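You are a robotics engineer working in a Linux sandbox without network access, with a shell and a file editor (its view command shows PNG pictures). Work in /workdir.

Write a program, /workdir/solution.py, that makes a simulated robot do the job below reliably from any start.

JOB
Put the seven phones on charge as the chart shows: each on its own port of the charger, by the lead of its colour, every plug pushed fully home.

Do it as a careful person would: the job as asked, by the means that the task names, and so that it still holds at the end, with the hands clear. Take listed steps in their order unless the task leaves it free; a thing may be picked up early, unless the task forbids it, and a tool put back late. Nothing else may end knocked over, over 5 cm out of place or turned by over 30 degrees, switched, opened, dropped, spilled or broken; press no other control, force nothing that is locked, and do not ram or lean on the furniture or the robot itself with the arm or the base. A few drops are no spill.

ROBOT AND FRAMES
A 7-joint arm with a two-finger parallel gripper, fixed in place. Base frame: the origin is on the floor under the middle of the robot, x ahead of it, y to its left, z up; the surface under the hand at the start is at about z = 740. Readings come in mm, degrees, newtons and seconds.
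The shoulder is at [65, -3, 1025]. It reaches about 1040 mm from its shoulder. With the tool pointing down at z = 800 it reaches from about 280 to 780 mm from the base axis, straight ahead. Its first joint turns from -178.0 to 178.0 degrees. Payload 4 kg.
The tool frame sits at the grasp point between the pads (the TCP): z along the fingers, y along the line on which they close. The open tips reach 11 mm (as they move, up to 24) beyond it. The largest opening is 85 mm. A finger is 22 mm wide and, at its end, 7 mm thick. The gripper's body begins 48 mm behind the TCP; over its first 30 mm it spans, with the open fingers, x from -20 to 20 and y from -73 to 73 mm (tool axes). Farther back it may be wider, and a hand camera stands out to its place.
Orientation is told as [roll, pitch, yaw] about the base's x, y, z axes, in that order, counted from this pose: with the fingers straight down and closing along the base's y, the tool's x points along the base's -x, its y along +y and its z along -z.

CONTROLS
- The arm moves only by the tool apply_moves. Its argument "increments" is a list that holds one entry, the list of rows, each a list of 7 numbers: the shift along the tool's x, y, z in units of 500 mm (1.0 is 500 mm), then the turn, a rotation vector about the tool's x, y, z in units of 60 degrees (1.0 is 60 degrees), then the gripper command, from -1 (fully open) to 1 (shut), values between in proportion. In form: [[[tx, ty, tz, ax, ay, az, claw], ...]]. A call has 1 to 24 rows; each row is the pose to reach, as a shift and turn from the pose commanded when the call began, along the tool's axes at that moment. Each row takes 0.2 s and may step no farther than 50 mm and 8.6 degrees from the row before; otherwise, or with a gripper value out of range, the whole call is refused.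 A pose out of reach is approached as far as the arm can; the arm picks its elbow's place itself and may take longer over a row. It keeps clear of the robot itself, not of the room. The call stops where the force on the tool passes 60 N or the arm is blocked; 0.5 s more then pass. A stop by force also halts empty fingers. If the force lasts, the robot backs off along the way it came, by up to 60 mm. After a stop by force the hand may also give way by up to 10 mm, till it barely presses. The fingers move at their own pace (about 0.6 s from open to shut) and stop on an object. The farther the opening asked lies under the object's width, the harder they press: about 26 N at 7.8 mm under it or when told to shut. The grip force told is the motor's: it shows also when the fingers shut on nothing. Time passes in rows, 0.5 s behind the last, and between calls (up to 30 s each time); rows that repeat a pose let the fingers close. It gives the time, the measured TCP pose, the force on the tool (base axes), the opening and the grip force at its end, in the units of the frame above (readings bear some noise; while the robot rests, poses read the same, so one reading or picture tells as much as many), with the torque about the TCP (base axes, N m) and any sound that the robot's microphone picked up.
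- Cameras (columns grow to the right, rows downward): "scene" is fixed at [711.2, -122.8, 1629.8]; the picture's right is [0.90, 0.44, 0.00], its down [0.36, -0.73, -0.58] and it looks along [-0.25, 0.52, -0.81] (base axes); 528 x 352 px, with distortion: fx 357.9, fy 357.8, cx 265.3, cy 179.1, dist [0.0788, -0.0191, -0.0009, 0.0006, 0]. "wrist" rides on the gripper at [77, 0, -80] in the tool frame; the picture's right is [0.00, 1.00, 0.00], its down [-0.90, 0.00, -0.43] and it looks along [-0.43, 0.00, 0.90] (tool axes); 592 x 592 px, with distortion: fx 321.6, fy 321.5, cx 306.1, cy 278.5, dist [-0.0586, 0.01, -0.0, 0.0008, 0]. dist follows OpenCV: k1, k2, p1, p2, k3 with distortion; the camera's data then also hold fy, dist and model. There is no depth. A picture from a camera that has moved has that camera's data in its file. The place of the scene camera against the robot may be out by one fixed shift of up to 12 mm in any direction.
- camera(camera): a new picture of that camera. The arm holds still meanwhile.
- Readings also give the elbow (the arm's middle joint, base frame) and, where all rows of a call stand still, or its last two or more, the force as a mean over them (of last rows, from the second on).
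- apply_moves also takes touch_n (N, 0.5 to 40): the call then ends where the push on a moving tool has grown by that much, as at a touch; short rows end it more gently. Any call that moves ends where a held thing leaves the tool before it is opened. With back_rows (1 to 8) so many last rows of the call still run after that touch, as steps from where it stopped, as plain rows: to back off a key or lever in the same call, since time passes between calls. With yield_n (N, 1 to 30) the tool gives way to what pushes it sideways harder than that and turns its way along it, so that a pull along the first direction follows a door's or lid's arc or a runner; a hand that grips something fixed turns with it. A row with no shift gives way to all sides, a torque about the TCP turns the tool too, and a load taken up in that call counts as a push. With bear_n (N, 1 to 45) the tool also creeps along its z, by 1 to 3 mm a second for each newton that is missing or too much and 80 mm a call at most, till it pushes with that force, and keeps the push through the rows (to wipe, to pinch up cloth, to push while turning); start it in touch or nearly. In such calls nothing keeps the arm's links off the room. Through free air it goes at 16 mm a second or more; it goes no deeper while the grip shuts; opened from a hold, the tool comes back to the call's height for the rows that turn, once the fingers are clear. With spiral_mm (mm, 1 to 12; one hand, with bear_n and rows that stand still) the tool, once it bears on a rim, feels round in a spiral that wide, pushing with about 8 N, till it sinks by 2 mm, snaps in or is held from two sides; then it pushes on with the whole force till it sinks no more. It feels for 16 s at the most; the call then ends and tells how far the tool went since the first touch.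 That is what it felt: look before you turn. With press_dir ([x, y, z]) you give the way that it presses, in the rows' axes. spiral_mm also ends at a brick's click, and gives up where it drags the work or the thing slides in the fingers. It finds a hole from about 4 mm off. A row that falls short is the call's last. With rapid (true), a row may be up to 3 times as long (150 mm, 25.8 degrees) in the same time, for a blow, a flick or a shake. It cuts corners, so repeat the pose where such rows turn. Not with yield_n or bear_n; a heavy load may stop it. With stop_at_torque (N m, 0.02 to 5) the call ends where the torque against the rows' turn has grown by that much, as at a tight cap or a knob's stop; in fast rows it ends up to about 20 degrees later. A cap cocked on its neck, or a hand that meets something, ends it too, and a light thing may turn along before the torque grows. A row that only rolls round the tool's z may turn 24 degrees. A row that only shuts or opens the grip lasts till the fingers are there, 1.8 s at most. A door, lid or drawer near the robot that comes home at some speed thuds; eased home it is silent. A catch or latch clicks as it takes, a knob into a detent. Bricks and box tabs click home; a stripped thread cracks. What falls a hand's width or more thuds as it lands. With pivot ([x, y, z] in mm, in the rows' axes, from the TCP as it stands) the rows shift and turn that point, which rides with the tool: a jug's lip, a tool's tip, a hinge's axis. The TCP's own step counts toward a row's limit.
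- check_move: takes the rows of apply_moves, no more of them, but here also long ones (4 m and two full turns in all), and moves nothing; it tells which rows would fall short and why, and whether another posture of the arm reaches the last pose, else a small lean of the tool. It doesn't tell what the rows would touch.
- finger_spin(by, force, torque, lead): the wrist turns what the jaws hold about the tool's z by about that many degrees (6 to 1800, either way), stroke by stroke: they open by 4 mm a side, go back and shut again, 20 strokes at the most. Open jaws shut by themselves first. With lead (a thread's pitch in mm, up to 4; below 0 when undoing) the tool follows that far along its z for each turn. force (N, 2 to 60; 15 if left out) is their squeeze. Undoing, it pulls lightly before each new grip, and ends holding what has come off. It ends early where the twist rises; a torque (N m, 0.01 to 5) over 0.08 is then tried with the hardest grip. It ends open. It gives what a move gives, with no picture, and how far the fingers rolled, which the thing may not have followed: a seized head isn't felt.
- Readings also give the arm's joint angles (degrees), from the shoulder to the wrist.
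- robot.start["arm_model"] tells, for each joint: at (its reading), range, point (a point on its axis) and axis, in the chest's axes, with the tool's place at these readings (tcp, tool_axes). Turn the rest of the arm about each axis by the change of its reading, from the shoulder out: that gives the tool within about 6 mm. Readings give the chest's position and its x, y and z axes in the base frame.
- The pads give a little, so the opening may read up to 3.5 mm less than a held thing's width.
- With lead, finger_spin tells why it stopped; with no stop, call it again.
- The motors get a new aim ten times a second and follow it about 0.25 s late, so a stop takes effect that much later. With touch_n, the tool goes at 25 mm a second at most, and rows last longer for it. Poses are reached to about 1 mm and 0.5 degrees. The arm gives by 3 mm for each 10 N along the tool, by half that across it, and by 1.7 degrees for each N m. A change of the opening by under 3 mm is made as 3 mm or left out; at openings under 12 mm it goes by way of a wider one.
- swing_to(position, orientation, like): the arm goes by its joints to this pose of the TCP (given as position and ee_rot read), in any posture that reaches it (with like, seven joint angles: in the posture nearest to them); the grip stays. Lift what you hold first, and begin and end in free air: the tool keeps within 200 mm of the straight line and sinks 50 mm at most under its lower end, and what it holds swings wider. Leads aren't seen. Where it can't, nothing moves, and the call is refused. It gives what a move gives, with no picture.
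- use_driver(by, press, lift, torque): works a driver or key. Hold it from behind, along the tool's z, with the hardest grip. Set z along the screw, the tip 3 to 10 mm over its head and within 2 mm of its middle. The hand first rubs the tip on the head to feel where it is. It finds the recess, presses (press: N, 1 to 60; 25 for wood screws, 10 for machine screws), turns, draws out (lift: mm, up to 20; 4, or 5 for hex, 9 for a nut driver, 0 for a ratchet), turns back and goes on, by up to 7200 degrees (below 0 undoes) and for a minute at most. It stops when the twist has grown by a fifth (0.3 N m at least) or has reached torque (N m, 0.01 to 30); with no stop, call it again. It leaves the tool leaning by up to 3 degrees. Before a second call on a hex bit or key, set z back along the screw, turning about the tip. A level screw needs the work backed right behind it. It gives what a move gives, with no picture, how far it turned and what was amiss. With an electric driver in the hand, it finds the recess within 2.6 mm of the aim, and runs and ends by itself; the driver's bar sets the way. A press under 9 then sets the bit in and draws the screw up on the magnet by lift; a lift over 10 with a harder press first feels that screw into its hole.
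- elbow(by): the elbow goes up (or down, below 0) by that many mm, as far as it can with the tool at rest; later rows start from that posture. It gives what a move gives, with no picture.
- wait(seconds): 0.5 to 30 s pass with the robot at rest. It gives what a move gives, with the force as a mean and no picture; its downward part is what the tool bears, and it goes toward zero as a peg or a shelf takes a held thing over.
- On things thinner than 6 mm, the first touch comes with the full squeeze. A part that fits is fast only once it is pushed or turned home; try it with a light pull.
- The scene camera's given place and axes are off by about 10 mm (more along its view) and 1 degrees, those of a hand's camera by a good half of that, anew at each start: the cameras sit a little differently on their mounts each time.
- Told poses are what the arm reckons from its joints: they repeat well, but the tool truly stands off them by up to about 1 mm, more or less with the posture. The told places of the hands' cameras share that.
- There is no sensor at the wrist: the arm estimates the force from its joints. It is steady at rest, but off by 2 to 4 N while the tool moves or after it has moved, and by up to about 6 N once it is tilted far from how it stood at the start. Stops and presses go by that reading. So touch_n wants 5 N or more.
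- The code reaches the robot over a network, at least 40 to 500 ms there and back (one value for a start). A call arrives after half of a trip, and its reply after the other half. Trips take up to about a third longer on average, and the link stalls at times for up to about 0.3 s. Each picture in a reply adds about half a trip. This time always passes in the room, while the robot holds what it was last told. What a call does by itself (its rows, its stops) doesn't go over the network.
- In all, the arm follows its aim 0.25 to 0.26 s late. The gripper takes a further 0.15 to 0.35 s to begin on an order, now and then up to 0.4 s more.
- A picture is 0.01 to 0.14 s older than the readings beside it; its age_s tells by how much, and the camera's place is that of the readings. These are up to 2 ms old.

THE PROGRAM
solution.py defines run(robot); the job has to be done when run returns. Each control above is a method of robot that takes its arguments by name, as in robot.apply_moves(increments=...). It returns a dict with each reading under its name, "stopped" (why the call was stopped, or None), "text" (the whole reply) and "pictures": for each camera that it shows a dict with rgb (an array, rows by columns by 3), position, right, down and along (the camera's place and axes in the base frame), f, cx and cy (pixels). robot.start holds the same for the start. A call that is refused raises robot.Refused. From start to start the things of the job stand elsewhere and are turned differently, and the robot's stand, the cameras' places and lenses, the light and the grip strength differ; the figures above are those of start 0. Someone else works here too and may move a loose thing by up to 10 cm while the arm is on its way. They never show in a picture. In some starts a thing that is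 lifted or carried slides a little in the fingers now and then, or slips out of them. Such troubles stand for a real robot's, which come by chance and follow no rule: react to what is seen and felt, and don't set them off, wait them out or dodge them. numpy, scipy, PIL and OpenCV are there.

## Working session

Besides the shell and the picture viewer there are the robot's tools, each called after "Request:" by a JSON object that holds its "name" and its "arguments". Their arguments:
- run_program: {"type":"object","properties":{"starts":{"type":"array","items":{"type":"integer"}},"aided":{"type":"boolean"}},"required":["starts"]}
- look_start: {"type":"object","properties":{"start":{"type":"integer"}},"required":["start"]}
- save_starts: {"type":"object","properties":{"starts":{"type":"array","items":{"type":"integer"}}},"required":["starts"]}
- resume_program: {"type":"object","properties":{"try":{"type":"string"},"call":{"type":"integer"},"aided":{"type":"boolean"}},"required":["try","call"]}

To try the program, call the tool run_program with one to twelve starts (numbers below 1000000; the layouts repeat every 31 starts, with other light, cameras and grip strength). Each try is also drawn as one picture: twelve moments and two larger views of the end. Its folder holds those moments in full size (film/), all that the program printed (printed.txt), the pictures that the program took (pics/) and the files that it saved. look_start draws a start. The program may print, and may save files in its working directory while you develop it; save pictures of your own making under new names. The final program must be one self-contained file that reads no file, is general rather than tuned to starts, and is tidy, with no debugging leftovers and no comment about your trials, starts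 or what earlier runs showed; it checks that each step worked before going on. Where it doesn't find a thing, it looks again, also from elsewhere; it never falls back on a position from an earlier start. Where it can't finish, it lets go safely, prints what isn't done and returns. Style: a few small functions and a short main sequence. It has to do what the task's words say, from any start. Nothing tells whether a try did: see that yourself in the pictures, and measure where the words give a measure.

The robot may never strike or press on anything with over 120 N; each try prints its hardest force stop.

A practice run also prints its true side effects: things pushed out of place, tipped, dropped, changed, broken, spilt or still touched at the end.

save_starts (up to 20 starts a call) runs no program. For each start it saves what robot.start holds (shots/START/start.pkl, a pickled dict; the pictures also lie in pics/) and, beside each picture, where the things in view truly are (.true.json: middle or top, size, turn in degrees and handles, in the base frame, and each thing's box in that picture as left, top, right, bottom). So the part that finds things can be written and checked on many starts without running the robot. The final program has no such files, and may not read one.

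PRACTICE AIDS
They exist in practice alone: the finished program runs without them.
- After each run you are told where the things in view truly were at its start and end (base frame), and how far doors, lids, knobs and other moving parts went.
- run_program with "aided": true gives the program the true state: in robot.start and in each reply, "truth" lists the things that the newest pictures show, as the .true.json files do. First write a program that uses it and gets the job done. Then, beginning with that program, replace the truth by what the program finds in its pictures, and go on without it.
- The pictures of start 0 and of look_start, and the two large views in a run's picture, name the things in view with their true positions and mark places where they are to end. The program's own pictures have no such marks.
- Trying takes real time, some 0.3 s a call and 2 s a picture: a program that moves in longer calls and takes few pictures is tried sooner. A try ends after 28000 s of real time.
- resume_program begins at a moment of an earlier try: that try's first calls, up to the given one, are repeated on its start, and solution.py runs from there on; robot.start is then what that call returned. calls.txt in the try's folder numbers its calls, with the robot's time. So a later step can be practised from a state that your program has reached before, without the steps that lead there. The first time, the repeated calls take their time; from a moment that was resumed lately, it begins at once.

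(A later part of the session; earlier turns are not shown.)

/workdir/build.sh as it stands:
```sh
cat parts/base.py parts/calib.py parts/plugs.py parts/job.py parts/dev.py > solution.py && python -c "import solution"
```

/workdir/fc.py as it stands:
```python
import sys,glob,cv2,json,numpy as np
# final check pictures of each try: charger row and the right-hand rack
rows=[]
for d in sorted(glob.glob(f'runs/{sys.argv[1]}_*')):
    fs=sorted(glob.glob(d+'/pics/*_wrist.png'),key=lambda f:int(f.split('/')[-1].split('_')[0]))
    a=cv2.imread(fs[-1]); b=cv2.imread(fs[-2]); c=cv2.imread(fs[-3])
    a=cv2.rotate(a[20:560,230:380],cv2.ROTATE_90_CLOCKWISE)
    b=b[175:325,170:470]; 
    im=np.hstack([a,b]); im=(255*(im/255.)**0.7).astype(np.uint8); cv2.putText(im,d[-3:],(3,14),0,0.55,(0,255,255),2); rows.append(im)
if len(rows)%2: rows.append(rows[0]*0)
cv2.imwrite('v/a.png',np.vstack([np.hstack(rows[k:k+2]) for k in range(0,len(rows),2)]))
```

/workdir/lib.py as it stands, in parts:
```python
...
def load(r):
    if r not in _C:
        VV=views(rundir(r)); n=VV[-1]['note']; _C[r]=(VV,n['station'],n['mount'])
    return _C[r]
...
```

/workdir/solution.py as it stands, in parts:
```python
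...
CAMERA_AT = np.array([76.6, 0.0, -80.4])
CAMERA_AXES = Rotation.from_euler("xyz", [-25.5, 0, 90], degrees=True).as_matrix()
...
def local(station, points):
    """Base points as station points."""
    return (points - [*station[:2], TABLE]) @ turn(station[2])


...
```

Request:
{"name": "run_program", "arguments": {"starts": [434,435,436,437,438,439,440,441,442,443,444,445]}}

```text
start 434: the program ran to its end; ended at 1044 s after 629 calls; force stops 0; side effects: none; picture: runs/035_start434/film.png
truly, at the start (base frame, mm): white phone lead middle [73.0, 573.0, 742.0]; wide white plug middle [179.0, 594.0, 744.0], turned -67.0 degrees; small white plug middle [161.0, 634.0, 744.0], turned -67.0 degrees; red phone lead middle [186.0, 542.0, 742.0]; wide red plug middle [293.0, 548.0, 744.0], turned -75.0 degrees; small red plug middle [281.0, 590.0, 744.0], turned -75.0 degrees; yellow phone lead middle [324.0, 431.0, 742.0]; wide yellow plug middle [396.0, 514.0, 744.0], turned -32.0 degrees; round yellow plug middle [358.0, 534.0, 744.0], turned -30.0 degrees; blue phone lead middle [369.0, 388.0, 744.0]; wide blue plug middle [473.0, 416.0, 744.0], turned -64.0 degrees; small blue plug middle [452.0, 456.0, 744.0], turned -65.0 degrees; orange phone lead middle [450.0, 320.0, 742.0]; wide orange plug middle [539.0, 381.0, 744.0], turned -67.0 degrees; small orange plug middle [556.0, 340.0, 744.0], turned -67.0 degrees; green phone lead middle [509.0, 182.0, 743.0]
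truly, at the end (base frame, mm): white phone lead middle [313.0, 562.0, 766.0]; wide white plug middle [469.0, 498.0, 777.0], turned -45.0 degrees; small white plug middle [250.0, 718.0, 777.0], turned -45.0 degrees; red phone lead middle [338.0, 509.0, 760.0]; wide red plug middle [488.0, 479.0, 777.0], turned -45.0 degrees; small red plug middle [308.0, 660.0, 777.0], turned -44.0 degrees; yellow phone lead middle [369.0, 464.0, 758.0]; wide yellow plug middle [507.0, 460.0, 777.0], turned -45.0 degrees; round yellow plug middle [368.0, 604.0, 777.0], turned -45.0 degrees; blue phone lead middle [406.0, 419.0, 758.0]; wide blue plug middle [526.0, 441.0, 777.0], turned -45.0 degrees; small blue plug middle [424.0, 544.0, 777.0], turned -45.0 degrees; orange phone lead middle [511.0, 311.0, 758.0]; wide orange plug middle [545.0, 422.0, 777.0], turned -45.0 degrees; small orange plug middle [629.0, 339.0, 777.0], turned -45.0 degrees; green phone lead middle [556.0, 272.0, 759.0]

start 435: the program ran to its end; ended at 1221 s after 842 calls; force stops 0; side effects: none; picture: runs/035_start435/film.png
truly, at the start (base frame, mm): white phone lead middle [36.0, 549.0, 743.0]; wide white plug middle [107.0, 630.0, 745.0], turned -35.0 degrees; small white plug middle [69.0, 651.0, 744.0], turned -31.0 degrees; red phone lead middle [67.0, 543.0, 743.0]; wide red plug middle [173.0, 561.0, 744.0], turned -66.0 degrees; small red plug middle [156.0, 602.0, 744.0], turned -68.0 degrees; yellow phone lead middle [134.0, 368.0, 742.0]; wide yellow plug middle [242.0, 372.0, 744.0], turned -76.0 degrees; round yellow plug middle [235.0, 416.0, 744.0], turned -77.0 degrees; blue phone lead middle [225.0, 374.0, 743.0]; wide blue plug middle [329.0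, 400.0, 744.0], turned -64.0 degrees; small blue plug middle [309.0, 439.0, 744.0], turned -63.0 degrees; orange phone lead middle [327.0, 230.0, 742.0]; wide orange plug middle [407.0, 302.0, 744.0], turned -60.0 degrees; small orange plug middle [428.0, 264.0, 744.0], turned -60.0 degrees; green phone lead middle [345.0, 135.0, 742.0]
truly, at the end (base frame, mm): white phone lead middle [206.0, 527.0, 767.0]; wide white plug middle [363.0, 463.0, 777.0], turned -45.0 degrees; small white plug middle [143.0, 683.0, 777.0], turned -45.0 degrees; red phone lead middle [232.0, 474.0, 760.0]; wide red plug middle [382.0, 444.0, 777.0], turned -45.0 degrees; small red plug middle [201.0, 625.0, 777.0], turned -45.0 degrees; yellow phone lead middle [263.0, 429.0, 758.0]; wide yellow plug middle [401.0, 425.0, 777.0], turned -45.0 degrees; round yellow plug middle [262.0, 569.0, 777.0], turned -45.0 degrees; blue phone lead middle [300.0, 383.0, 758.0]; wide blue plug middle [420.0, 406.0, 777.0], turned -45.0 degrees; small blue plug middle [318.0, 509.0, 777.0], turned -45.0 degrees; orange phone lead middle [405.0, 276.0, 758.0]; wide orange plug middle [439.0, 387.0, 777.0], turned -45.0 degrees; small orange plug middle [523.0, 304.0, 777.0], turned -45.0 degrees; green phone lead middle [450.0, 236.0, 759.0]

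start 436: the program ran to its end; ended at 1348 s after 721 calls; force stops 0; side effects: none; picture: runs/035_start436/film.png
truly, at the start (base frame, mm): white phone lead middle [-62.0, 768.0, 742.0]; wide white plug middle [45.0, 781.0, 744.0], turned -71.0 degrees; small white plug middle [30.0, 823.0, 744.0], turned -71.0 degrees; red phone lead middle [103.0, 575.0, 743.0]; wide red plug middle [194.0, 626.0, 744.0], turned -49.0 degrees; small red plug middle [170.0, 661.0, 744.0], turned -49.0 degrees; yellow phone lead middle [137.0, 522.0, 743.0]; wide yellow plug middle [242.0, 551.0, 744.0], turned -64.0 degrees; round yellow plug middle [224.0, 588.0, 744.0], turned -61.0 degrees; blue phone lead middle [262.0, 479.0, 742.0]; wide blue plug middle [369.0, 477.0, 744.0], turned -79.0 degrees; small blue plug middle [361.0, 520.0, 744.0], turned -79.0 degrees; orange phone lead middle [263.0, 318.0, 742.0]; wide orange plug middle [343.0, 391.0, 744.0], turned -59.0 degrees; small orange plug middle [365.0, 353.0, 744.0], turned -59.0 degrees; green phone lead middle [423.0, 266.0, 742.0]
truly, at the end (base frame, mm): white phone lead middle [171.0, 632.0, 766.0]; wide white plug middle [327.0, 569.0, 777.0], turned -45.0 degrees; small white plug middle [108.0, 788.0, 777.0], turned -43.0 degrees; red phone lead middle [196.0, 581.0, 760.0]; wide red plug middle [346.0, 550.0, 777.0], turned -45.0 degrees; small red plug middle [166.0, 731.0, 777.0], turned -45.0 degrees; yellow phone lead middle [227.0, 535.0, 758.0]; wide yellow plug middle [365.0, 531.0, 777.0], turned -45.0 degrees; round yellow plug middle [227.0, 676.0, 777.0], turned -45.0 degrees; blue phone lead middle [265.0, 489.0, 758.0]; wide blue plug middle [385.0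, 512.0, 777.0], turned -45.0 degrees; small blue plug middle [282.0, 615.0, 777.0], turned -45.0 degrees; orange phone lead middle [370.0, 382.0, 758.0]; wide orange plug middle [404.0, 493.0, 777.0], turned -45.0 degrees; small orange plug middle [487.0, 410.0, 777.0], turned -45.0 degrees; green phone lead middle [415.0, 342.0, 759.0]

start 437: the program ran to its end; ended at 1724 s after 1104 calls; force stops 0; side effects: none; picture: runs/035_start437/film.png
truly, at the start (base frame, mm): white phone lead middle [76.0, 572.0, 742.0]; wide white plug middle [177.0, 608.0, 744.0], turned -59.0 degrees; red phone lead middle [225.0, 444.0, 742.0]; wide red plug middle [274.0, 540.0, 744.0], turned -15.0 degrees; small red plug middle [231.0, 551.0, 744.0], turned -15.0 degrees; yellow phone lead middle [299.0, 375.0, 742.0]; wide yellow plug middle [346.0, 472.0, 744.0], turned -14.0 degrees; round yellow plug middle [304.0, 486.0, 744.0], turned -14.0 degrees; blue phone lead middle [365.0, 294.0, 742.0]; wide blue plug middle [425.0, 383.0, 744.0], turned -23.0 degrees; small blue plug middle [385.0, 400.0, 744.0], turned -23.0 degrees; orange phone lead middle [331.0, 251.0, 744.0]; wide orange plug middle [424.0, 304.0, 745.0], turned -77.0 degrees; small orange plug middle [442.0, 253.0, 745.0], turned -78.0 degrees; green phone lead middle [512.0, 154.0, 742.0]; wide green plug middle [554.0, 245.0, 744.0], turned -22.0 degrees
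truly, at the end (base frame, mm): white phone lead middle [277.0, 526.0, 769.0]; wide white plug middle [434.0, 463.0, 777.0], turned -45.0 degrees; small white plug middle [214.0, 683.0, 777.0], turned -45.0 degrees; red phone lead middle [212.0, 515.0, 753.0]; small red plug middle [272.0, 624.0, 776.0], turned -44.0 degrees; yellow phone lead middle [333.0, 429.0, 759.0]; wide yellow plug middle [471.0, 425.0, 777.0], turned -46.0 degrees; round yellow plug middle [333.0, 569.0, 777.0], turned -45.0 degrees; blue phone lead middle [370.0, 384.0, 758.0]; wide blue plug middle [491.0, 406.0, 777.0], turned -45.0 degrees; orange phone lead middle [475.0, 277.0, 758.0]; wide orange plug middle [510.0, 387.0, 777.0], turned -45.0 degrees; small orange plug middle [594.0, 303.0, 777.0], turned -45.0 degrees; green phone lead middle [514.0, 244.0, 759.0]; wide green plug middle [529.0, 368.0, 777.0], turned -45.0 degrees; round green plug middle [654.0, 248.0, 777.0], turned -45.0 degrees
Not done: the wide red plug is not home.

start 438: the program ran to its end; ended at 1126 s after 723 calls; force stops 0; side effects: none; picture: runs/035_start438/film.png
truly, at the start (base frame, mm): white phone lead middle [12.0, 474.0, 742.0]; wide white plug middle [114.0, 507.0, 744.0], turned -61.0 degrees; small white plug middle [93.0, 545.0, 744.0], turned -61.0 degrees; red phone lead middle [151.0, 449.0, 742.0]; wide red plug middle [236.0, 515.0, 744.0], turned -41.0 degrees; small red plug middle [202.0, 543.0, 744.0], turned -41.0 degrees; yellow phone lead middle [235.0, 332.0, 743.0]; wide yellow plug middle [292.0, 417.0, 744.0], turned -18.0 degrees; round yellow plug middle [255.0, 445.0, 744.0], turned -22.0 degrees; blue phone lead middle [278.0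, 265.0, 743.0]; wide blue plug middle [348.0, 355.0, 744.0], turned -30.0 degrees; small blue plug middle [310.0, 358.0, 745.0], turned -29.0 degrees; orange phone lead middle [420.0, 208.0, 742.0]; wide orange plug middle [423.0, 316.0, 744.0], turned -14.0 degrees; small orange plug middle [466.0, 305.0, 744.0], turned -14.0 degrees; green phone lead middle [473.0, 80.0, 742.0]
truly, at the end (base frame, mm): white phone lead middle [241.0, 492.0, 767.0]; wide white plug middle [398.0, 428.0, 777.0], turned -45.0 degrees; small white plug middle [179.0, 647.0, 777.0], turned -45.0 degrees; red phone lead middle [267.0, 439.0, 760.0]; wide red plug middle [417.0, 409.0, 777.0], turned -45.0 degrees; small red plug middle [237.0, 589.0, 777.0], turned -45.0 degrees; yellow phone lead middle [298.0, 393.0, 758.0]; wide yellow plug middle [436.0, 390.0, 777.0], turned -45.0 degrees; round yellow plug middle [298.0, 534.0, 777.0], turned -45.0 degrees; blue phone lead middle [336.0, 348.0, 758.0]; wide blue plug middle [455.0, 371.0, 777.0], turned -45.0 degrees; small blue plug middle [353.0, 473.0, 777.0], turned -45.0 degrees; orange phone lead middle [441.0, 241.0, 758.0]; wide orange plug middle [475.0, 351.0, 777.0], turned -45.0 degrees; small orange plug middle [558.0, 268.0, 777.0], turned -45.0 degrees; green phone lead middle [486.0, 201.0, 759.0]

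start 439: the program ran to its end; ended at 1262 s after 717 calls; force stops 0; side effects: none; picture: runs/035_start439/film.png
truly, at the start (base frame, mm): white phone lead middle [86.0, 672.0, 742.0]; wide white plug middle [181.0, 721.0, 744.0], turned -51.0 degrees; small white plug middle [153.0, 755.0, 744.0], turned -51.0 degrees; red phone lead middle [157.0, 490.0, 742.0]; wide red plug middle [220.0, 577.0, 744.0], turned -24.0 degrees; small red plug middle [180.0, 595.0, 744.0], turned -24.0 degrees; yellow phone lead middle [254.0, 435.0, 742.0]; wide yellow plug middle [324.0, 516.0, 744.0], turned -29.0 degrees; round yellow plug middle [287.0, 540.0, 744.0], turned -29.0 degrees; blue phone lead middle [323.0, 376.0, 742.0]; wide blue plug middle [404.0, 446.0, 744.0], turned -37.0 degrees; small blue plug middle [369.0, 473.0, 744.0], turned -37.0 degrees; orange phone lead middle [383.0, 289.0, 743.0]; wide orange plug middle [429.0, 386.0, 744.0], turned -38.0 degrees; small orange plug middle [464.0, 359.0, 745.0], turned -38.0 degrees; green phone lead middle [444.0, 298.0, 743.0]
truly, at the end (base frame, mm): white phone lead middle [241.0, 633.0, 767.0]; wide white plug middle [398.0, 569.0, 777.0], turned -45.0 degrees; small white plug middle [179.0, 789.0, 777.0], turned -45.0 degrees; red phone lead middle [267.0, 581.0, 760.0]; wide red plug middle [417.0, 550.0, 777.0], turned -45.0 degrees; small red plug middle [237.0, 731.0, 777.0], turned -45.0 degrees; yellow phone lead middle [298.0, 535.0, 758.0]; wide yellow plug middle [436.0, 531.0, 777.0], turned -45.0 degrees; round yellow plug middle [298.0, 675.0, 777.0], turned -45.0 degrees; blue phone lead middle [335.0, 490.0, 758.0]; wide blue plug middle [455.0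, 512.0, 777.0], turned -45.0 degrees; small blue plug middle [353.0, 615.0, 777.0], turned -45.0 degrees; orange phone lead middle [440.0, 382.0, 759.0]; wide orange plug middle [474.0, 493.0, 777.0], turned -45.0 degrees; small orange plug middle [558.0, 410.0, 777.0], turned -45.0 degrees; green phone lead middle [486.0, 342.0, 759.0]

start 440: the program ran to its end; ended at 1033 s after 633 calls; force stops 0; side effects: none; picture: runs/035_start440/film.png
truly, at the start (base frame, mm): white phone lead middle [46.0, 623.0, 742.0]; wide white plug middle [151.0, 648.0, 744.0], turned -65.0 degrees; small white plug middle [132.0, 688.0, 744.0], turned -65.0 degrees; red phone lead middle [144.0, 459.0, 742.0]; wide red plug middle [207.0, 547.0, 744.0], turned -24.0 degrees; small red plug middle [166.0, 564.0, 744.0], turned -24.0 degrees; yellow phone lead middle [226.0, 384.0, 742.0]; wide yellow plug middle [315.0, 445.0, 744.0], turned -44.0 degrees; round yellow plug middle [286.0, 478.0, 744.0], turned -44.0 degrees; blue phone lead middle [309.0, 379.0, 742.0]; wide blue plug middle [390.0, 441.0, 744.0], turned -52.0 degrees; small blue plug middle [363.0, 476.0, 744.0], turned -52.0 degrees; orange phone lead middle [358.0, 265.0, 742.0]; wide orange plug middle [444.0, 330.0, 744.0], turned -65.0 degrees; small orange plug middle [462.0, 290.0, 744.0], turned -65.0 degrees; green phone lead middle [460.0, 214.0, 742.0]
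truly, at the end (base frame, mm): white phone lead middle [241.0, 562.0, 767.0]; wide white plug middle [398.0, 499.0, 777.0], turned -45.0 degrees; small white plug middle [179.0, 718.0, 777.0], turned -45.0 degrees; red phone lead middle [267.0, 510.0, 760.0]; wide red plug middle [417.0, 480.0, 777.0], turned -45.0 degrees; small red plug middle [237.0, 660.0, 777.0], turned -45.0 degrees; yellow phone lead middle [299.0, 464.0, 758.0]; wide yellow plug middle [436.0, 460.0, 777.0], turned -45.0 degrees; round yellow plug middle [298.0, 604.0, 777.0], turned -45.0 degrees; blue phone lead middle [343.0, 413.0, 758.0]; wide blue plug middle [455.0, 441.0, 777.0], turned -45.0 degrees; small blue plug middle [353.0, 544.0, 777.0], turned -45.0 degrees; orange phone lead middle [441.0, 311.0, 758.0]; wide orange plug middle [474.0, 422.0, 777.0], turned -45.0 degrees; small orange plug middle [558.0, 339.0, 777.0], turned -45.0 degrees; green phone lead middle [486.0, 271.0, 759.0]

start 441: the program ran to its end; ended at 1246 s after 796 calls; force stops 0; side effects: none; picture: runs/035_start441/film.png
truly, at the start (base frame, mm): white phone lead middle [524.0, 469.0, 742.0]; wide white plug middle [627.0, 441.0, 744.0], turned -93.0 degrees; small white plug middle [630.0, 485.0, 744.0], turned -93.0 degrees; red phone lead middle [418.0, 384.0, 742.0]; wide red plug middle [502.0, 316.0, 744.0], turned -117.0 degrees; small red plug middle [522.0, 356.0, 744.0], turned -117.0 degrees; yellow phone lead middle [538.0, 263.0, 742.0]; wide yellow plug middle [642.0, 245.0, 744.0], turned -93.0 degrees; round yellow plug middle [648.0, 289.0, 744.0], turned -93.0 degrees; blue phone lead middle [508.0, 94.0, 743.0]; wide blue plug middle [612.0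, 78.0, 745.0], turned -86.0 degrees; small blue plug middle [613.0, 124.0, 744.0], turned -86.0 degrees; orange phone lead middle [526.0, 15.0, 744.0]; wide orange plug middle [635.0, 18.0, 744.0], turned -97.0 degrees; small orange plug middle [625.0, -23.0, 745.0], turned -100.0 degrees; green phone lead middle [494.0, -166.0, 742.0]
truly, at the end (base frame, mm): white phone lead middle [618.0, 327.0, 767.0]; wide white plug middle [684.0, 171.0, 777.0], turned -90.0 degrees; small white plug middle [684.0, 481.0, 777.0], turned -90.0 degrees; red phone lead middle [599.0, 272.0, 760.0]; wide red plug middle [684.0, 144.0, 777.0], turned -90.0 degrees; small red plug middle [684.0, 399.0, 777.0], turned -90.0 degrees; yellow phone lead middle [589.0, 214.0, 759.0]; wide yellow plug middle [684.0, 117.0, 777.0], turned -90.0 degrees; round yellow plug middle [688.0, 317.0, 777.0], turned -90.0 degrees; blue phone lead middle [583.0, 158.0, 758.0]; wide blue plug middle [684.0, 90.0, 777.0], turned -90.0 degrees; small blue plug middle [684.0, 235.0, 777.0], turned -90.0 degrees; orange phone lead middle [582.0, 9.0, 758.0]; wide orange plug middle [684.0, 63.0, 777.0], turned -90.0 degrees; small orange plug middle [684.0, -55.0, 777.0], turned -90.0 degrees; green phone lead middle [585.0, -52.0, 759.0]

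start 442: the program ran to its end; ended at 1054 s after 717 calls; force stops 0; side effects: none; picture: runs/035_start442/film.png
truly, at the start (base frame, mm): white phone lead middle [68.0, 625.0, 742.0]; wide white plug middle [170.0, 658.0, 744.0], turned -60.0 degrees; small white plug middle [148.0, 696.0, 744.0], turned -60.0 degrees; red phone lead middle [122.0, 507.0, 742.0]; wide red plug middle [229.0, 515.0, 744.0], turned -74.0 degrees; small red plug middle [217.0, 557.0, 744.0], turned -74.0 degrees; yellow phone lead middle [219.0, 462.0, 745.0]; wide yellow plug middle [305.0, 524.0, 744.0], turned -42.0 degrees; round yellow plug middle [275.0, 556.0, 744.0], turned -43.0 degrees; blue phone lead middle [273.0, 384.0, 743.0]; wide blue plug middle [365.0, 431.0, 744.0], turned -49.0 degrees; small blue plug middle [347.0, 467.0, 744.0], turned -48.0 degrees; orange phone lead middle [339.0, 334.0, 742.0]; wide orange plug middle [422.0, 400.0, 744.0], turned -62.0 degrees; small orange plug middle [443.0, 362.0, 744.0], turned -64.0 degrees; green phone lead middle [439.0, 221.0, 742.0]
truly, at the end (base frame, mm): white phone lead middle [241.0, 562.0, 769.0]; wide white plug middle [398.0, 499.0, 777.0], turned -45.0 degrees; small white plug middle [178.0, 718.0, 777.0], turned -45.0 degrees; red phone lead middle [267.0, 510.0, 760.0]; wide red plug middle [417.0, 480.0, 777.0], turned -45.0 degrees; small red plug middle [237.0, 660.0, 777.0], turned -45.0 degrees; yellow phone lead middle [298.0, 466.0, 760.0]; wide yellow plug middle [436.0, 461.0, 777.0], turned -45.0 degrees; round yellow plug middle [297.0, 605.0, 777.0], turned -45.0 degrees; blue phone lead middle [336.0, 419.0, 758.0]; wide blue plug middle [455.0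, 441.0, 777.0], turned -45.0 degrees; small blue plug middle [353.0, 544.0, 777.0], turned -45.0 degrees; orange phone lead middle [441.0, 311.0, 759.0]; wide orange plug middle [474.0, 422.0, 777.0], turned -45.0 degrees; small orange plug middle [558.0, 339.0, 777.0], turned -45.0 degrees; green phone lead middle [485.0, 272.0, 759.0]

start 443: the program ran to its end; ended at 1037 s after 613 calls; force stops 0; side effects: none; picture: runs/035_start443/film.png
truly, at the start (base frame, mm): white phone lead middle [-41.0, 697.0, 742.0]; wide white plug middle [66.0, 704.0, 744.0], turned -74.0 degrees; small white plug middle [54.0, 747.0, 744.0], turned -74.0 degrees; red phone lead middle [103.0, 584.0, 744.0]; wide red plug middle [185.0, 653.0, 744.0], turned -38.0 degrees; small red plug middle [151.0, 681.0, 744.0], turned -39.0 degrees; yellow phone lead middle [119.0, 530.0, 742.0]; wide yellow plug middle [226.0, 545.0, 744.0], turned -68.0 degrees; round yellow plug middle [214.0, 587.0, 744.0], turned -68.0 degrees; blue phone lead middle [268.0, 400.0, 742.0]; wide blue plug middle [330.0, 486.0, 744.0], turned -24.0 degrees; small blue plug middle [291.0, 505.0, 744.0], turned -24.0 degrees; orange phone lead middle [256.0, 326.0, 743.0]; wide orange plug middle [319.0, 413.0, 746.0], turned -48.0 degrees; small orange plug middle [350.0, 380.0, 744.0], turned -47.0 degrees; green phone lead middle [330.0, 266.0, 742.0]
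truly, at the end (base frame, mm): white phone lead middle [171.0, 633.0, 767.0]; wide white plug middle [327.0, 569.0, 777.0], turned -45.0 degrees; small white plug middle [108.0, 789.0, 777.0], turned -45.0 degrees; red phone lead middle [196.0, 581.0, 760.0]; wide red plug middle [346.0, 550.0, 777.0], turned -45.0 degrees; small red plug middle [166.0, 731.0, 777.0], turned -45.0 degrees; yellow phone lead middle [227.0, 534.0, 758.0]; wide yellow plug middle [365.0, 531.0, 777.0], turned -45.0 degrees; round yellow plug middle [227.0, 675.0, 777.0], turned -45.0 degrees; blue phone lead middle [265.0, 490.0, 758.0]; wide blue plug middle [384.0, 512.0, 777.0], turned -45.0 degrees; small blue plug middle [282.0, 615.0, 777.0], turned -45.0 degrees; orange phone lead middle [370.0, 382.0, 758.0]; wide orange plug middle [404.0, 493.0, 777.0], turned -45.0 degrees; small orange plug middle [488.0, 409.0, 777.0], turned -45.0 degrees; green phone lead middle [415.0, 343.0, 759.0]

start 444: the program ran to its end; ended at 1349 s after 855 calls; force stops 0; side effects: none; picture: runs/035_start444/film.png
truly, at the start (base frame, mm): white phone lead middle [450.0, 522.0, 742.0]; wide white plug middle [549.0, 480.0, 744.0], turned -101.0 degrees; small white plug middle [557.0, 523.0, 744.0], turned -101.0 degrees; red phone lead middle [412.0, 423.0, 742.0]; wide red plug middle [513.0, 385.0, 744.0], turned -99.0 degrees; small red plug middle [519.0, 429.0, 744.0], turned -99.0 degrees; yellow phone lead middle [421.0, 324.0, 742.0]; wide yellow plug middle [521.0, 285.0, 744.0], turned -99.0 degrees; round yellow plug middle [531.0, 327.0, 744.0], turned -99.0 degrees; blue phone lead middle [461.0, 137.0, 743.0]; wide blue plug middle [564.0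, 168.0, 745.0], turned -62.0 degrees; small blue plug middle [542.0, 206.0, 744.0], turned -61.0 degrees; orange phone lead middle [486.0, 80.0, 743.0]; wide orange plug middle [592.0, 89.0, 744.0], turned -94.0 degrees; small orange plug middle [587.0, 46.0, 744.0], turned -95.0 degrees; green phone lead middle [481.0, -105.0, 744.0]
truly, at the end (base frame, mm): white phone lead middle [569.0, 377.0, 767.0]; wide white plug middle [634.0, 221.0, 777.0], turned -90.0 degrees; small white plug middle [634.0, 531.0, 777.0], turned -90.0 degrees; red phone lead middle [550.0, 321.0, 760.0]; wide red plug middle [634.0, 194.0, 777.0], turned -90.0 degrees; small red plug middle [634.0, 449.0, 777.0], turned -90.0 degrees; yellow phone lead middle [539.0, 267.0, 758.0]; wide yellow plug middle [634.0, 167.0, 777.0], turned -90.0 degrees; round yellow plug middle [638.0, 367.0, 777.0], turned -90.0 degrees; blue phone lead middle [533.0, 209.0, 758.0]; wide blue plug middle [634.0, 140.0, 777.0], turned -90.0 degrees; small blue plug middle [634.0, 285.0, 777.0], turned -90.0 degrees; orange phone lead middle [532.0, 57.0, 758.0]; wide orange plug middle [634.0, 113.0, 777.0], turned -90.0 degrees; small orange plug middle [634.0, -5.0, 777.0], turned -90.0 degrees; green phone lead middle [535.0, -1.0, 759.0]

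start 445: the program ran to its end; ended at 1137 s after 680 calls; force stops 0; side effects: none; picture: runs/035_start445/film.png
truly, at the start (base frame, mm): white phone lead middle [62.0, 533.0, 742.0]; wide white plug middle [149.0, 596.0, 745.0], turned -41.0 degrees; small white plug middle [116.0, 626.0, 744.0], turned -42.0 degrees; red phone lead middle [135.0, 574.0, 742.0]; wide red plug middle [212.0, 649.0, 744.0], turned -34.0 degrees; small red plug middle [175.0, 674.0, 744.0], turned -34.0 degrees; yellow phone lead middle [176.0, 478.0, 742.0]; wide yellow plug middle [272.0, 526.0, 744.0], turned -51.0 degrees; round yellow plug middle [247.0, 563.0, 744.0], turned -51.0 degrees; blue phone lead middle [288.0, 482.0, 742.0]; wide blue plug middle [389.0, 509.0, 744.0], turned -69.0 degrees; small blue plug middle [373.0, 551.0, 744.0], turned -70.0 degrees; orange phone lead middle [313.0, 326.0, 743.0]; wide orange plug middle [385.0, 396.0, 744.0], turned -48.0 degrees; small orange plug middle [272.0, 420.0, 748.0], turned 29.0 degrees; green phone lead middle [422.0, 312.0, 742.0]
truly, at the end (base frame, mm): white phone lead middle [242.0, 633.0, 765.0]; wide white plug middle [398.0, 569.0, 777.0], turned -45.0 degrees; small white plug middle [179.0, 788.0, 777.0], turned -44.0 degrees; red phone lead middle [273.0, 578.0, 760.0]; wide red plug middle [417.0, 550.0, 777.0], turned -45.0 degrees; small red plug middle [237.0, 731.0, 777.0], turned -44.0 degrees; yellow phone lead middle [298.0, 534.0, 758.0]; wide yellow plug middle [436.0, 531.0, 777.0], turned -45.0 degrees; round yellow plug middle [298.0, 675.0, 777.0], turned -45.0 degrees; blue phone lead middle [340.0, 486.0, 758.0]; wide blue plug middle [455.0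, 512.0, 777.0], turned -45.0 degrees; small blue plug middle [353.0, 615.0, 777.0], turned -45.0 degrees; orange phone lead middle [441.0, 381.0, 757.0]; wide orange plug middle [474.0, 493.0, 777.0], turned -45.0 degrees; small orange plug middle [558.0, 410.0, 776.0], turned -46.0 degrees; green phone lead middle [485.0, 342.0, 758.0]
```

```bash
cd /workdir && python fc.py 035 && cat pv.py && ls runs/035_start437/pics/*.png | wc -l && ls runs/035_start437 && head -5 runs/035_start437/calls.txt && tail -5 runs/035_start437/calls.txt
```

```text
import sys,glob,cv2,numpy as np
# python pv.py 025_start321 "[ids]" cols scale [crop]
d=sys.argv[1]; fs=sorted(glob.glob(f'runs/{d}/pics/*_wrist.png'),key=lambda f:int(f.split('/')[-1].split('_')[0]))
ids=eval(sys.argv[2]); cols=int(sys.argv[3]); S=float(sys.argv[4]); crop=eval(sys.argv[5]) if len(sys.argv)>5 else None
ims=[]
for i in ids:
    im=cv2.imread(fs[i])
    if crop: im=im[crop[1]:crop[3],crop[0]:crop[2]]
    im=cv2.resize(im,None,fx=S,fy=S,interpolation=cv2.INTER_AREA if S<1 else cv2.INTER_CUBIC)
    cv2.putText(im,f"{i%len(fs)}:{fs[i].split('/')[-1][:3]}",(3,14),0,0.5,(0,255,255),1); ims.append(im)
while len(ims)%cols: ims.append(ims[0]*0)
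cv2.imwrite('v/a.png',np.vstack([np.hstack(ims[k:k+cols]) for k in range(0,len(ims),cols)]))
231
calls.txt
film
film.png
pics
printed.txt
solution.py
1 1.9 s apply_moves
2 2.0 s camera
3 4.5 s apply_moves
4 4.6 s camera
5 6.5 s apply_moves
1100 1720.1 s camera
1101 1721.6 s apply_moves
1102 1721.7 s camera
1103 1724.2 s apply_moves
1104 1724.3 s camera
```

View /workdir/v/a.png

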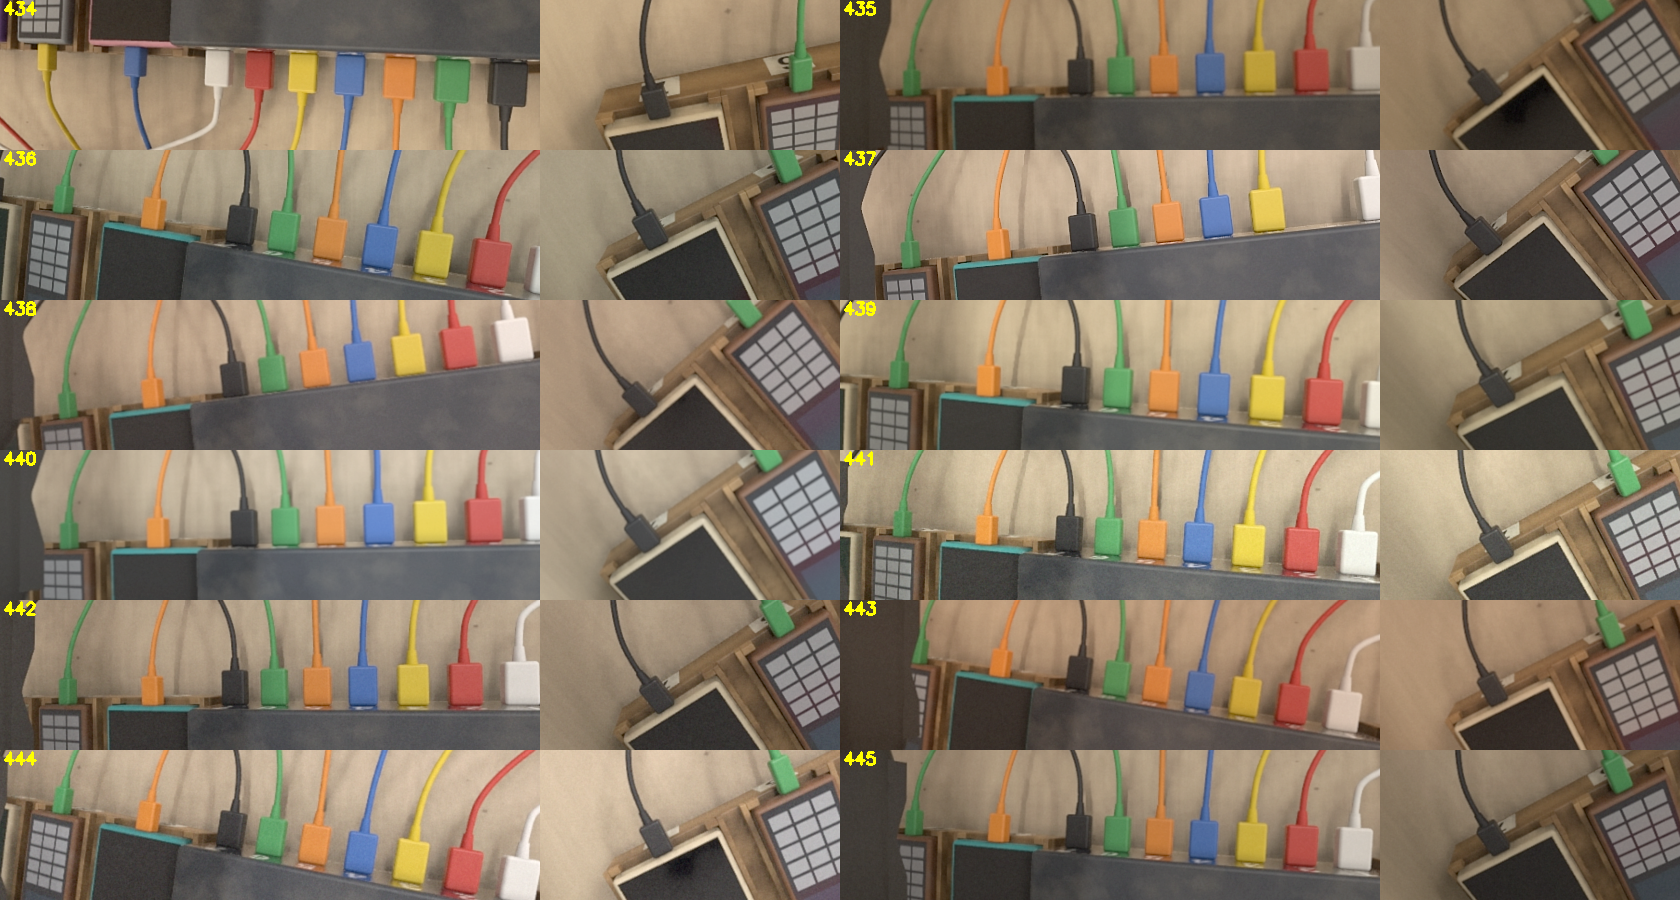

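View /workdir/runs/035_start437/film.png

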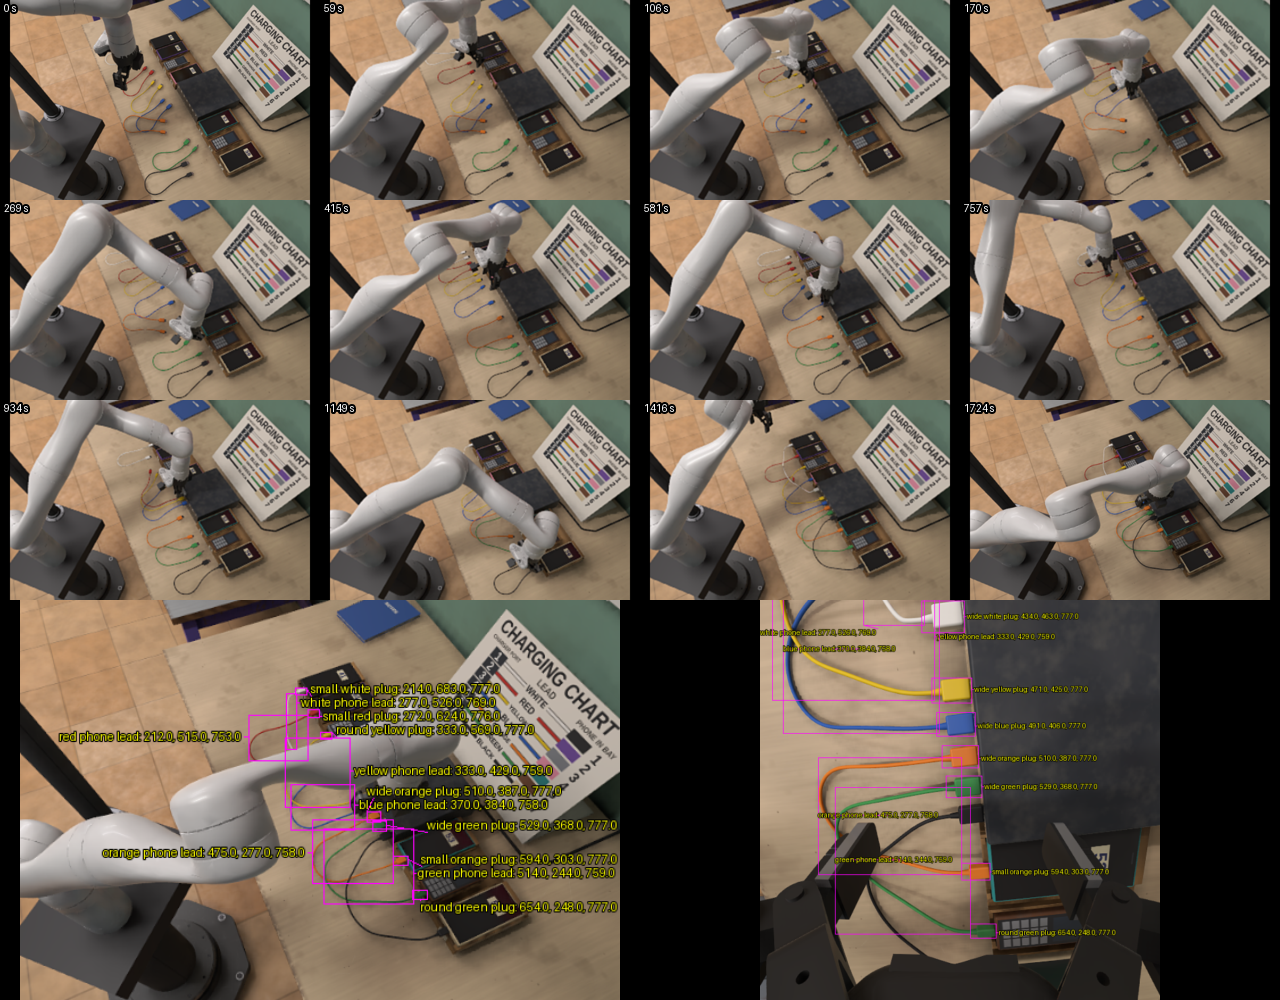

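```bash
cd /workdir && cat > pl.py <<'EOF'
import sys,glob,json,numpy as np
# python pl.py 035_start437 x y yaw : where each picture was taken, in the station's frame
from solution import *
d=sys.argv[1]; st=np.array(list(map(float,sys.argv[2:5]))); a,b=(int(sys.argv[5]),int(sys.argv[6])) if len(sys.argv)>5 else (0,999)
fs=sorted(glob.glob(f'runs/{d}/pics/*_wrist.json'),key=lambda f:int(f.split('/')[-1].split('_')[0]))
calls=[l.split() for l in open(f'runs/{d}/calls.txt') if 'camera' in l]
off=len(fs)-len(calls)
out=[]
for i,f in enumerate(fs):
    if not a<=i<b or i<off: continue
    p=json.load(open(f)); ax=np.array([p[k] for k in ("right","down","along")],float).T@CAMERA_AXES.T
    h=local(st,np.array(p['position'])-ax@CAMERA_AT)
    out.append(f"{i}@{calls[i-off][0]}({h[0]:.0f},{h[1]:.0f},{h[2]:.0f})")
print(' '.join(out))
EOF
python pl.py 035_start437 499 414 45
```

```text
1@2(-138,43,308) 2@4(-67,73,152) 3@6(-34,4,112) 4@8(-38,-33,139) 5@10(-34,-8,130) 6@12(-145,398,216) 7@14(-146,157,216) 8@16(-141,-81,216) 9@18(-134,-323,216) 10@20(-96,284,98) 11@22(-132,345,98) 12@36(-75,246,98) 13@38(-109,307,99) 14@52(-95,185,98) 15@54(-130,245,98) 16@69(-72,147,99) 17@71(-109,207,99) 18@85(-95,69,99) 19@87(-124,133,99) 20@101(-80,28,99) 21@103(-106,93,99) 22@123(-139,-282,98) 23@125(-138,-212,98) 24@139(-138,-237,99) 25@141(-127,-235,99) 26@143(-167,-179,99) 27@157(-69,-200,98) 28@159(-94,-135,98) 29@173(-87,-160,98) 30@175(-112,-95,99) 31@189(-158,-72,98) 32@191(-194,-133,98) 33@205(-139,-19,99) 34@207(-116,-24,99) 35@209(-158,32,99) 36@227(-96,366,98) 37@229(-114,298,99) 38@243(-86,408,98) 39@245(-101,340,98) 40@259(-151,400,213) 41@261(-138,168,217) 42@263(-135,-70,215) 43@265(-129,-312,216) 44@267(-53,90,129) 45@269(-144,0,129) 46@271(-53,-89,129) 47@273(-53,207,129) 48@275(-143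,166,129) 49@277(-53,125,129) 50@279(-53,289,129) 51@281(-143,248,129) 52@283(-53,206,129) 53@285(-64,366,128) 54@287(-143,330,129) 55@289(-54,289,128) 56@291(-52,-206,130) 57@293(-144,-165,130) 58@295(-53,-125,130) 59@297(-52,-288,129) 60@299(-143,-247,129) 61@301(-52,-206,129) 62@303(-61,389,98) 63@305(-63,320,98) 64@317(-39,391,62) 65@331(-62,-310,98) 66@333(-77,-241,98) 67@344(-39,-309,62) 68@354(-61,46,98) 69@356(-61,-24,100) 70@368(-42,-0,63) 71@378(-63,186,98) 72@380(-65,116,99) 73@391(-42,25,63) 74@401(-61,268,99) 75@403(-57,197,99) 76@416(-42,54,63) 77@467(-65,269,98) 78@469(-66,198,98) 79@482(-98,243,98) 80@484(-98,173,98) 81@495(-45,56,62) 82@544(-117,270,98) 83@546(-118,200,98) 84@562(-43,55,63) 85@609(-111,267,97) 86@614(-88,249,96) 87@616(-146,208,97) 88@631(-93,245,99) 89@633(-87,220,99) 90@635(-155,207,99) 91@649(-63,349,99) 92@651(-62,279,99) 93@664(-42,81,63) 94@672(-62,-44,99) 95@674(-64,27,99) 96@685(-42,-27,63) 97@693(-61,-184,98) 98@695(-63,-114,99) 99@706(-41,-54,62) 100@718(-60,-269,98) 101@720(-62,-199,98) 102@732(-41,-80,63) 103@742(-143,387,213) 104@744(-136,159,215) 105@746(-138,-80,214) 106@748(-136,-320,214) 107@750(-58,-218,97) 108@752(-96,-278,96) 109@765(-44,-227,61) 110@775(-58,-141,98) 111@777(-90,-203,98) 112@790(-37,-144,62) 113@804(-67,204,98) 114@806(-86,137,99) 115@820(-96,237,98) 116@822(-91,214,98) 117@824(-95,230,98) 118@826(-103,162,98) 119@840(-39,308,65) 120@850(-41,192,99) 121@852(-89,243,99) 122@865(-47,228,63) 123@874(-59,139,99) 124@876(-98,197,98) 125@889(-38,147,62) 126@898(-9,348,140) 127@900(-1,187,139) 128@902(2,-183,139) 129@904(-5,-292,138) 130@906(-19,-56,139) 131@908(-154,400,212) 132@910(-139,169,215) 133@912(-136,-70,214) 134@914(-129,-312,214) 135@916(-78,193,99) 136@918(-155,400,213) 137@920(-140,169,215) 138@922(-136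,-70,214) 139@924(-130,-312,214) 140@926(-78,191,98) 141@928(-154,400,212) 142@930(-139,168,215) 143@932(-136,-70,214) 144@934(-129,-313,213) 145@936(-79,192,99) 146@938(-154,401,212) 147@940(-139,169,215) 148@942(-136,-70,215) 149@944(-130,-311,213) 150@946(-78,192,99) 151@948(-154,400,212) 152@950(-140,169,215) 153@952(-136,-70,215) 154@954(-130,-312,214) 155@956(-154,401,213) 156@958(-139,168,216) 157@960(-136,-70,215) 158@962(-130,-312,214) 159@964(-9,348,139) 160@966(-0,188,140) 161@968(2,-184,138) 162@970(-5,-293,137) 163@972(-18,-56,139) 164@974(-155,400,213) 165@976(-139,169,215) 166@978(-137,-71,215) 167@980(-129,-312,215) 168@982(-78,192,98) 169@984(-155,401,213) 170@986(-139,169,217) 171@988(-136,-70,214) 172@990(-130,-312,214) 173@992(-79,195,99) 174@994(-155,400,212) 175@996(-139,168,215) 176@998(-136,-70,214) 177@1000(-130,-312,214) 178@1002(-78,192,99) 179@1004(-155,401,212) 180@1006(-137,168,215) 181@1008(-135,-71,215) 182@1010(-129,-312,215) 183@1012(-77,192,98) 184@1014(-152,398,214) 185@1016(-137,168,216) 186@1018(-135,-70,215) 187@1020(-129,-313,214) 188@1022(-151,400,213) 189@1024(-137,168,216) 190@1026(-135,-70,215) 191@1028(-129,-312,215) 192@1030(-7,346,138) 193@1032(2,186,139) 194@1034(3,-185,138) 195@1036(-4,-294,137) 196@1038(-18,-57,139) 197@1040(-152,400,214) 198@1042(-137,168,216) 199@1044(-134,-70,215) 200@1046(-128,-312,214) 201@1048(-76,192,99) 202@1050(-151,398,214) 203@1052(-136,168,216) 204@1054(-134,-71,215) 205@1056(-128,-313,214) 206@1058(-77,190,98) 207@1060(-152,399,214) 208@1062(-137,168,216) 209@1064(-134,-71,215) 210@1066(-129,-312,214) 211@1068(-77,191,98) 212@1070(-152,400,214) 213@1072(-137,168,216) 214@1074(-135,-70,215) 215@1076(-129,-313,214) 216@1078(-77,194,98) 217@1080(-152,400,213) 218@1082(-137,168,216) 219@1084(-135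,-71,215) 220@1086(-129,-312,214) 221@1088(-152,400,213) 222@1090(-138,168,215) 223@1092(-134,-70,215) 224@1094(-128,-313,214) 225@1096(-7,347,138) 226@1098(1,186,139) 227@1100(2,-185,138) 228@1102(-4,-294,136) 229@1104(-18,-57,138)
```

```bash
cd /workdir && python pv.py 035_start437 "[51,74,76,77,79,81,82,84,85,86,88,89,104,132,135]" 5 0.6 "(0,0,592,480)"
```

```text
(no output)
```

View /workdir/v/a.png

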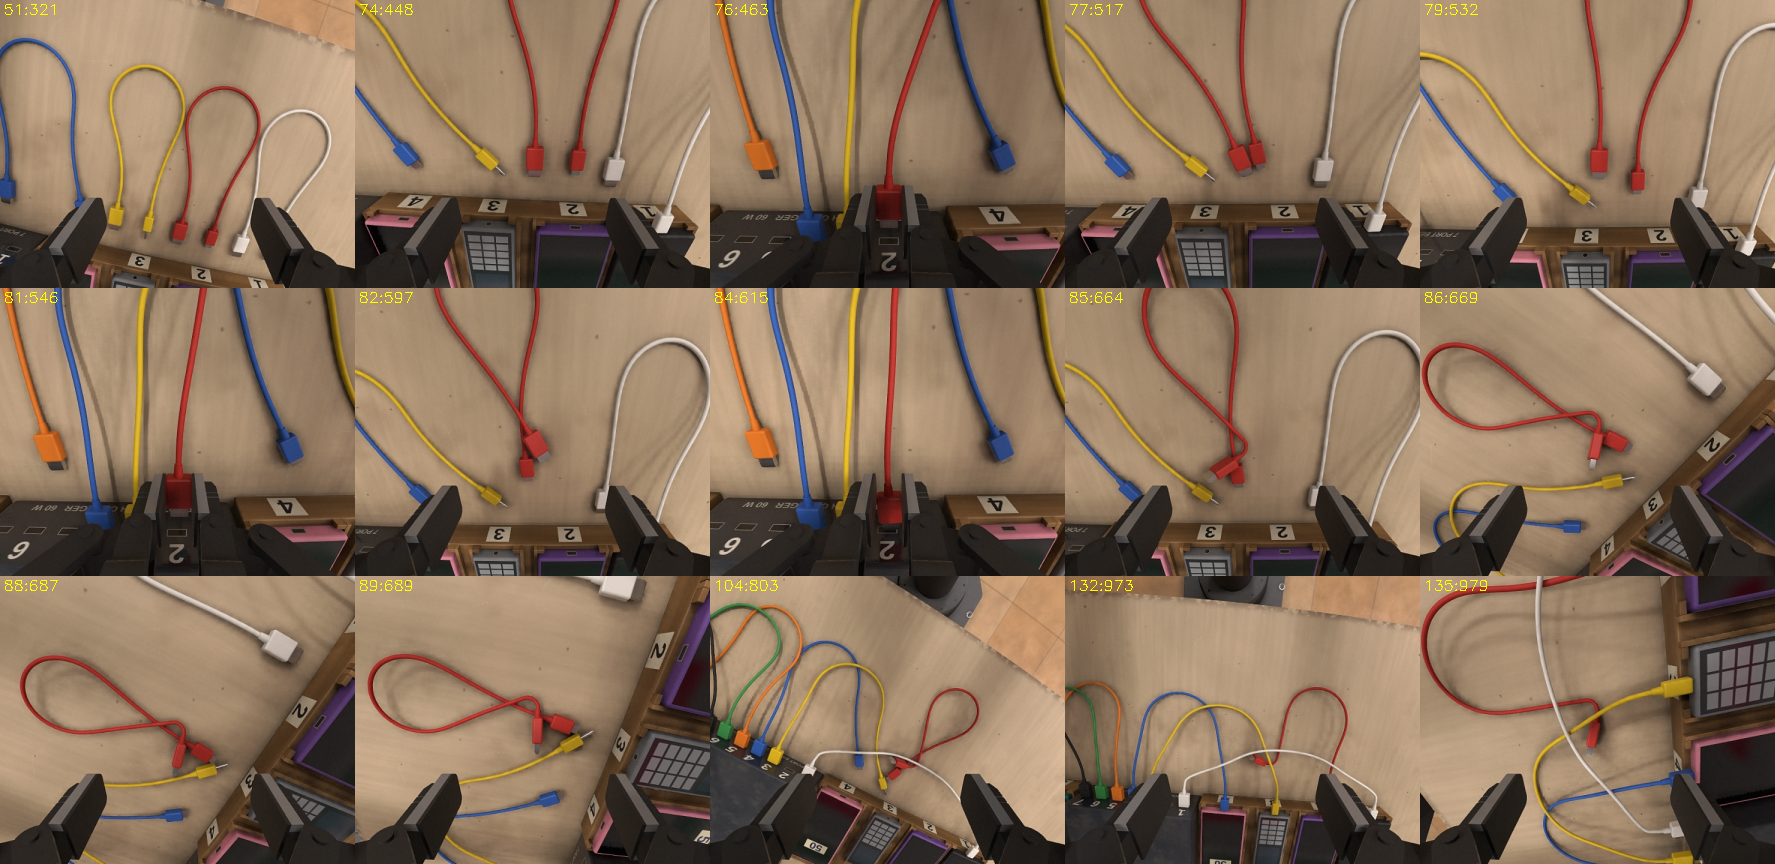

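```bash
cd /workdir && python pv.py 035_start437 "[70,73,76,81,84,93]" 6 1.5 "(206,240,406,480)" && sh build.sh
```

```text
(no output)
```

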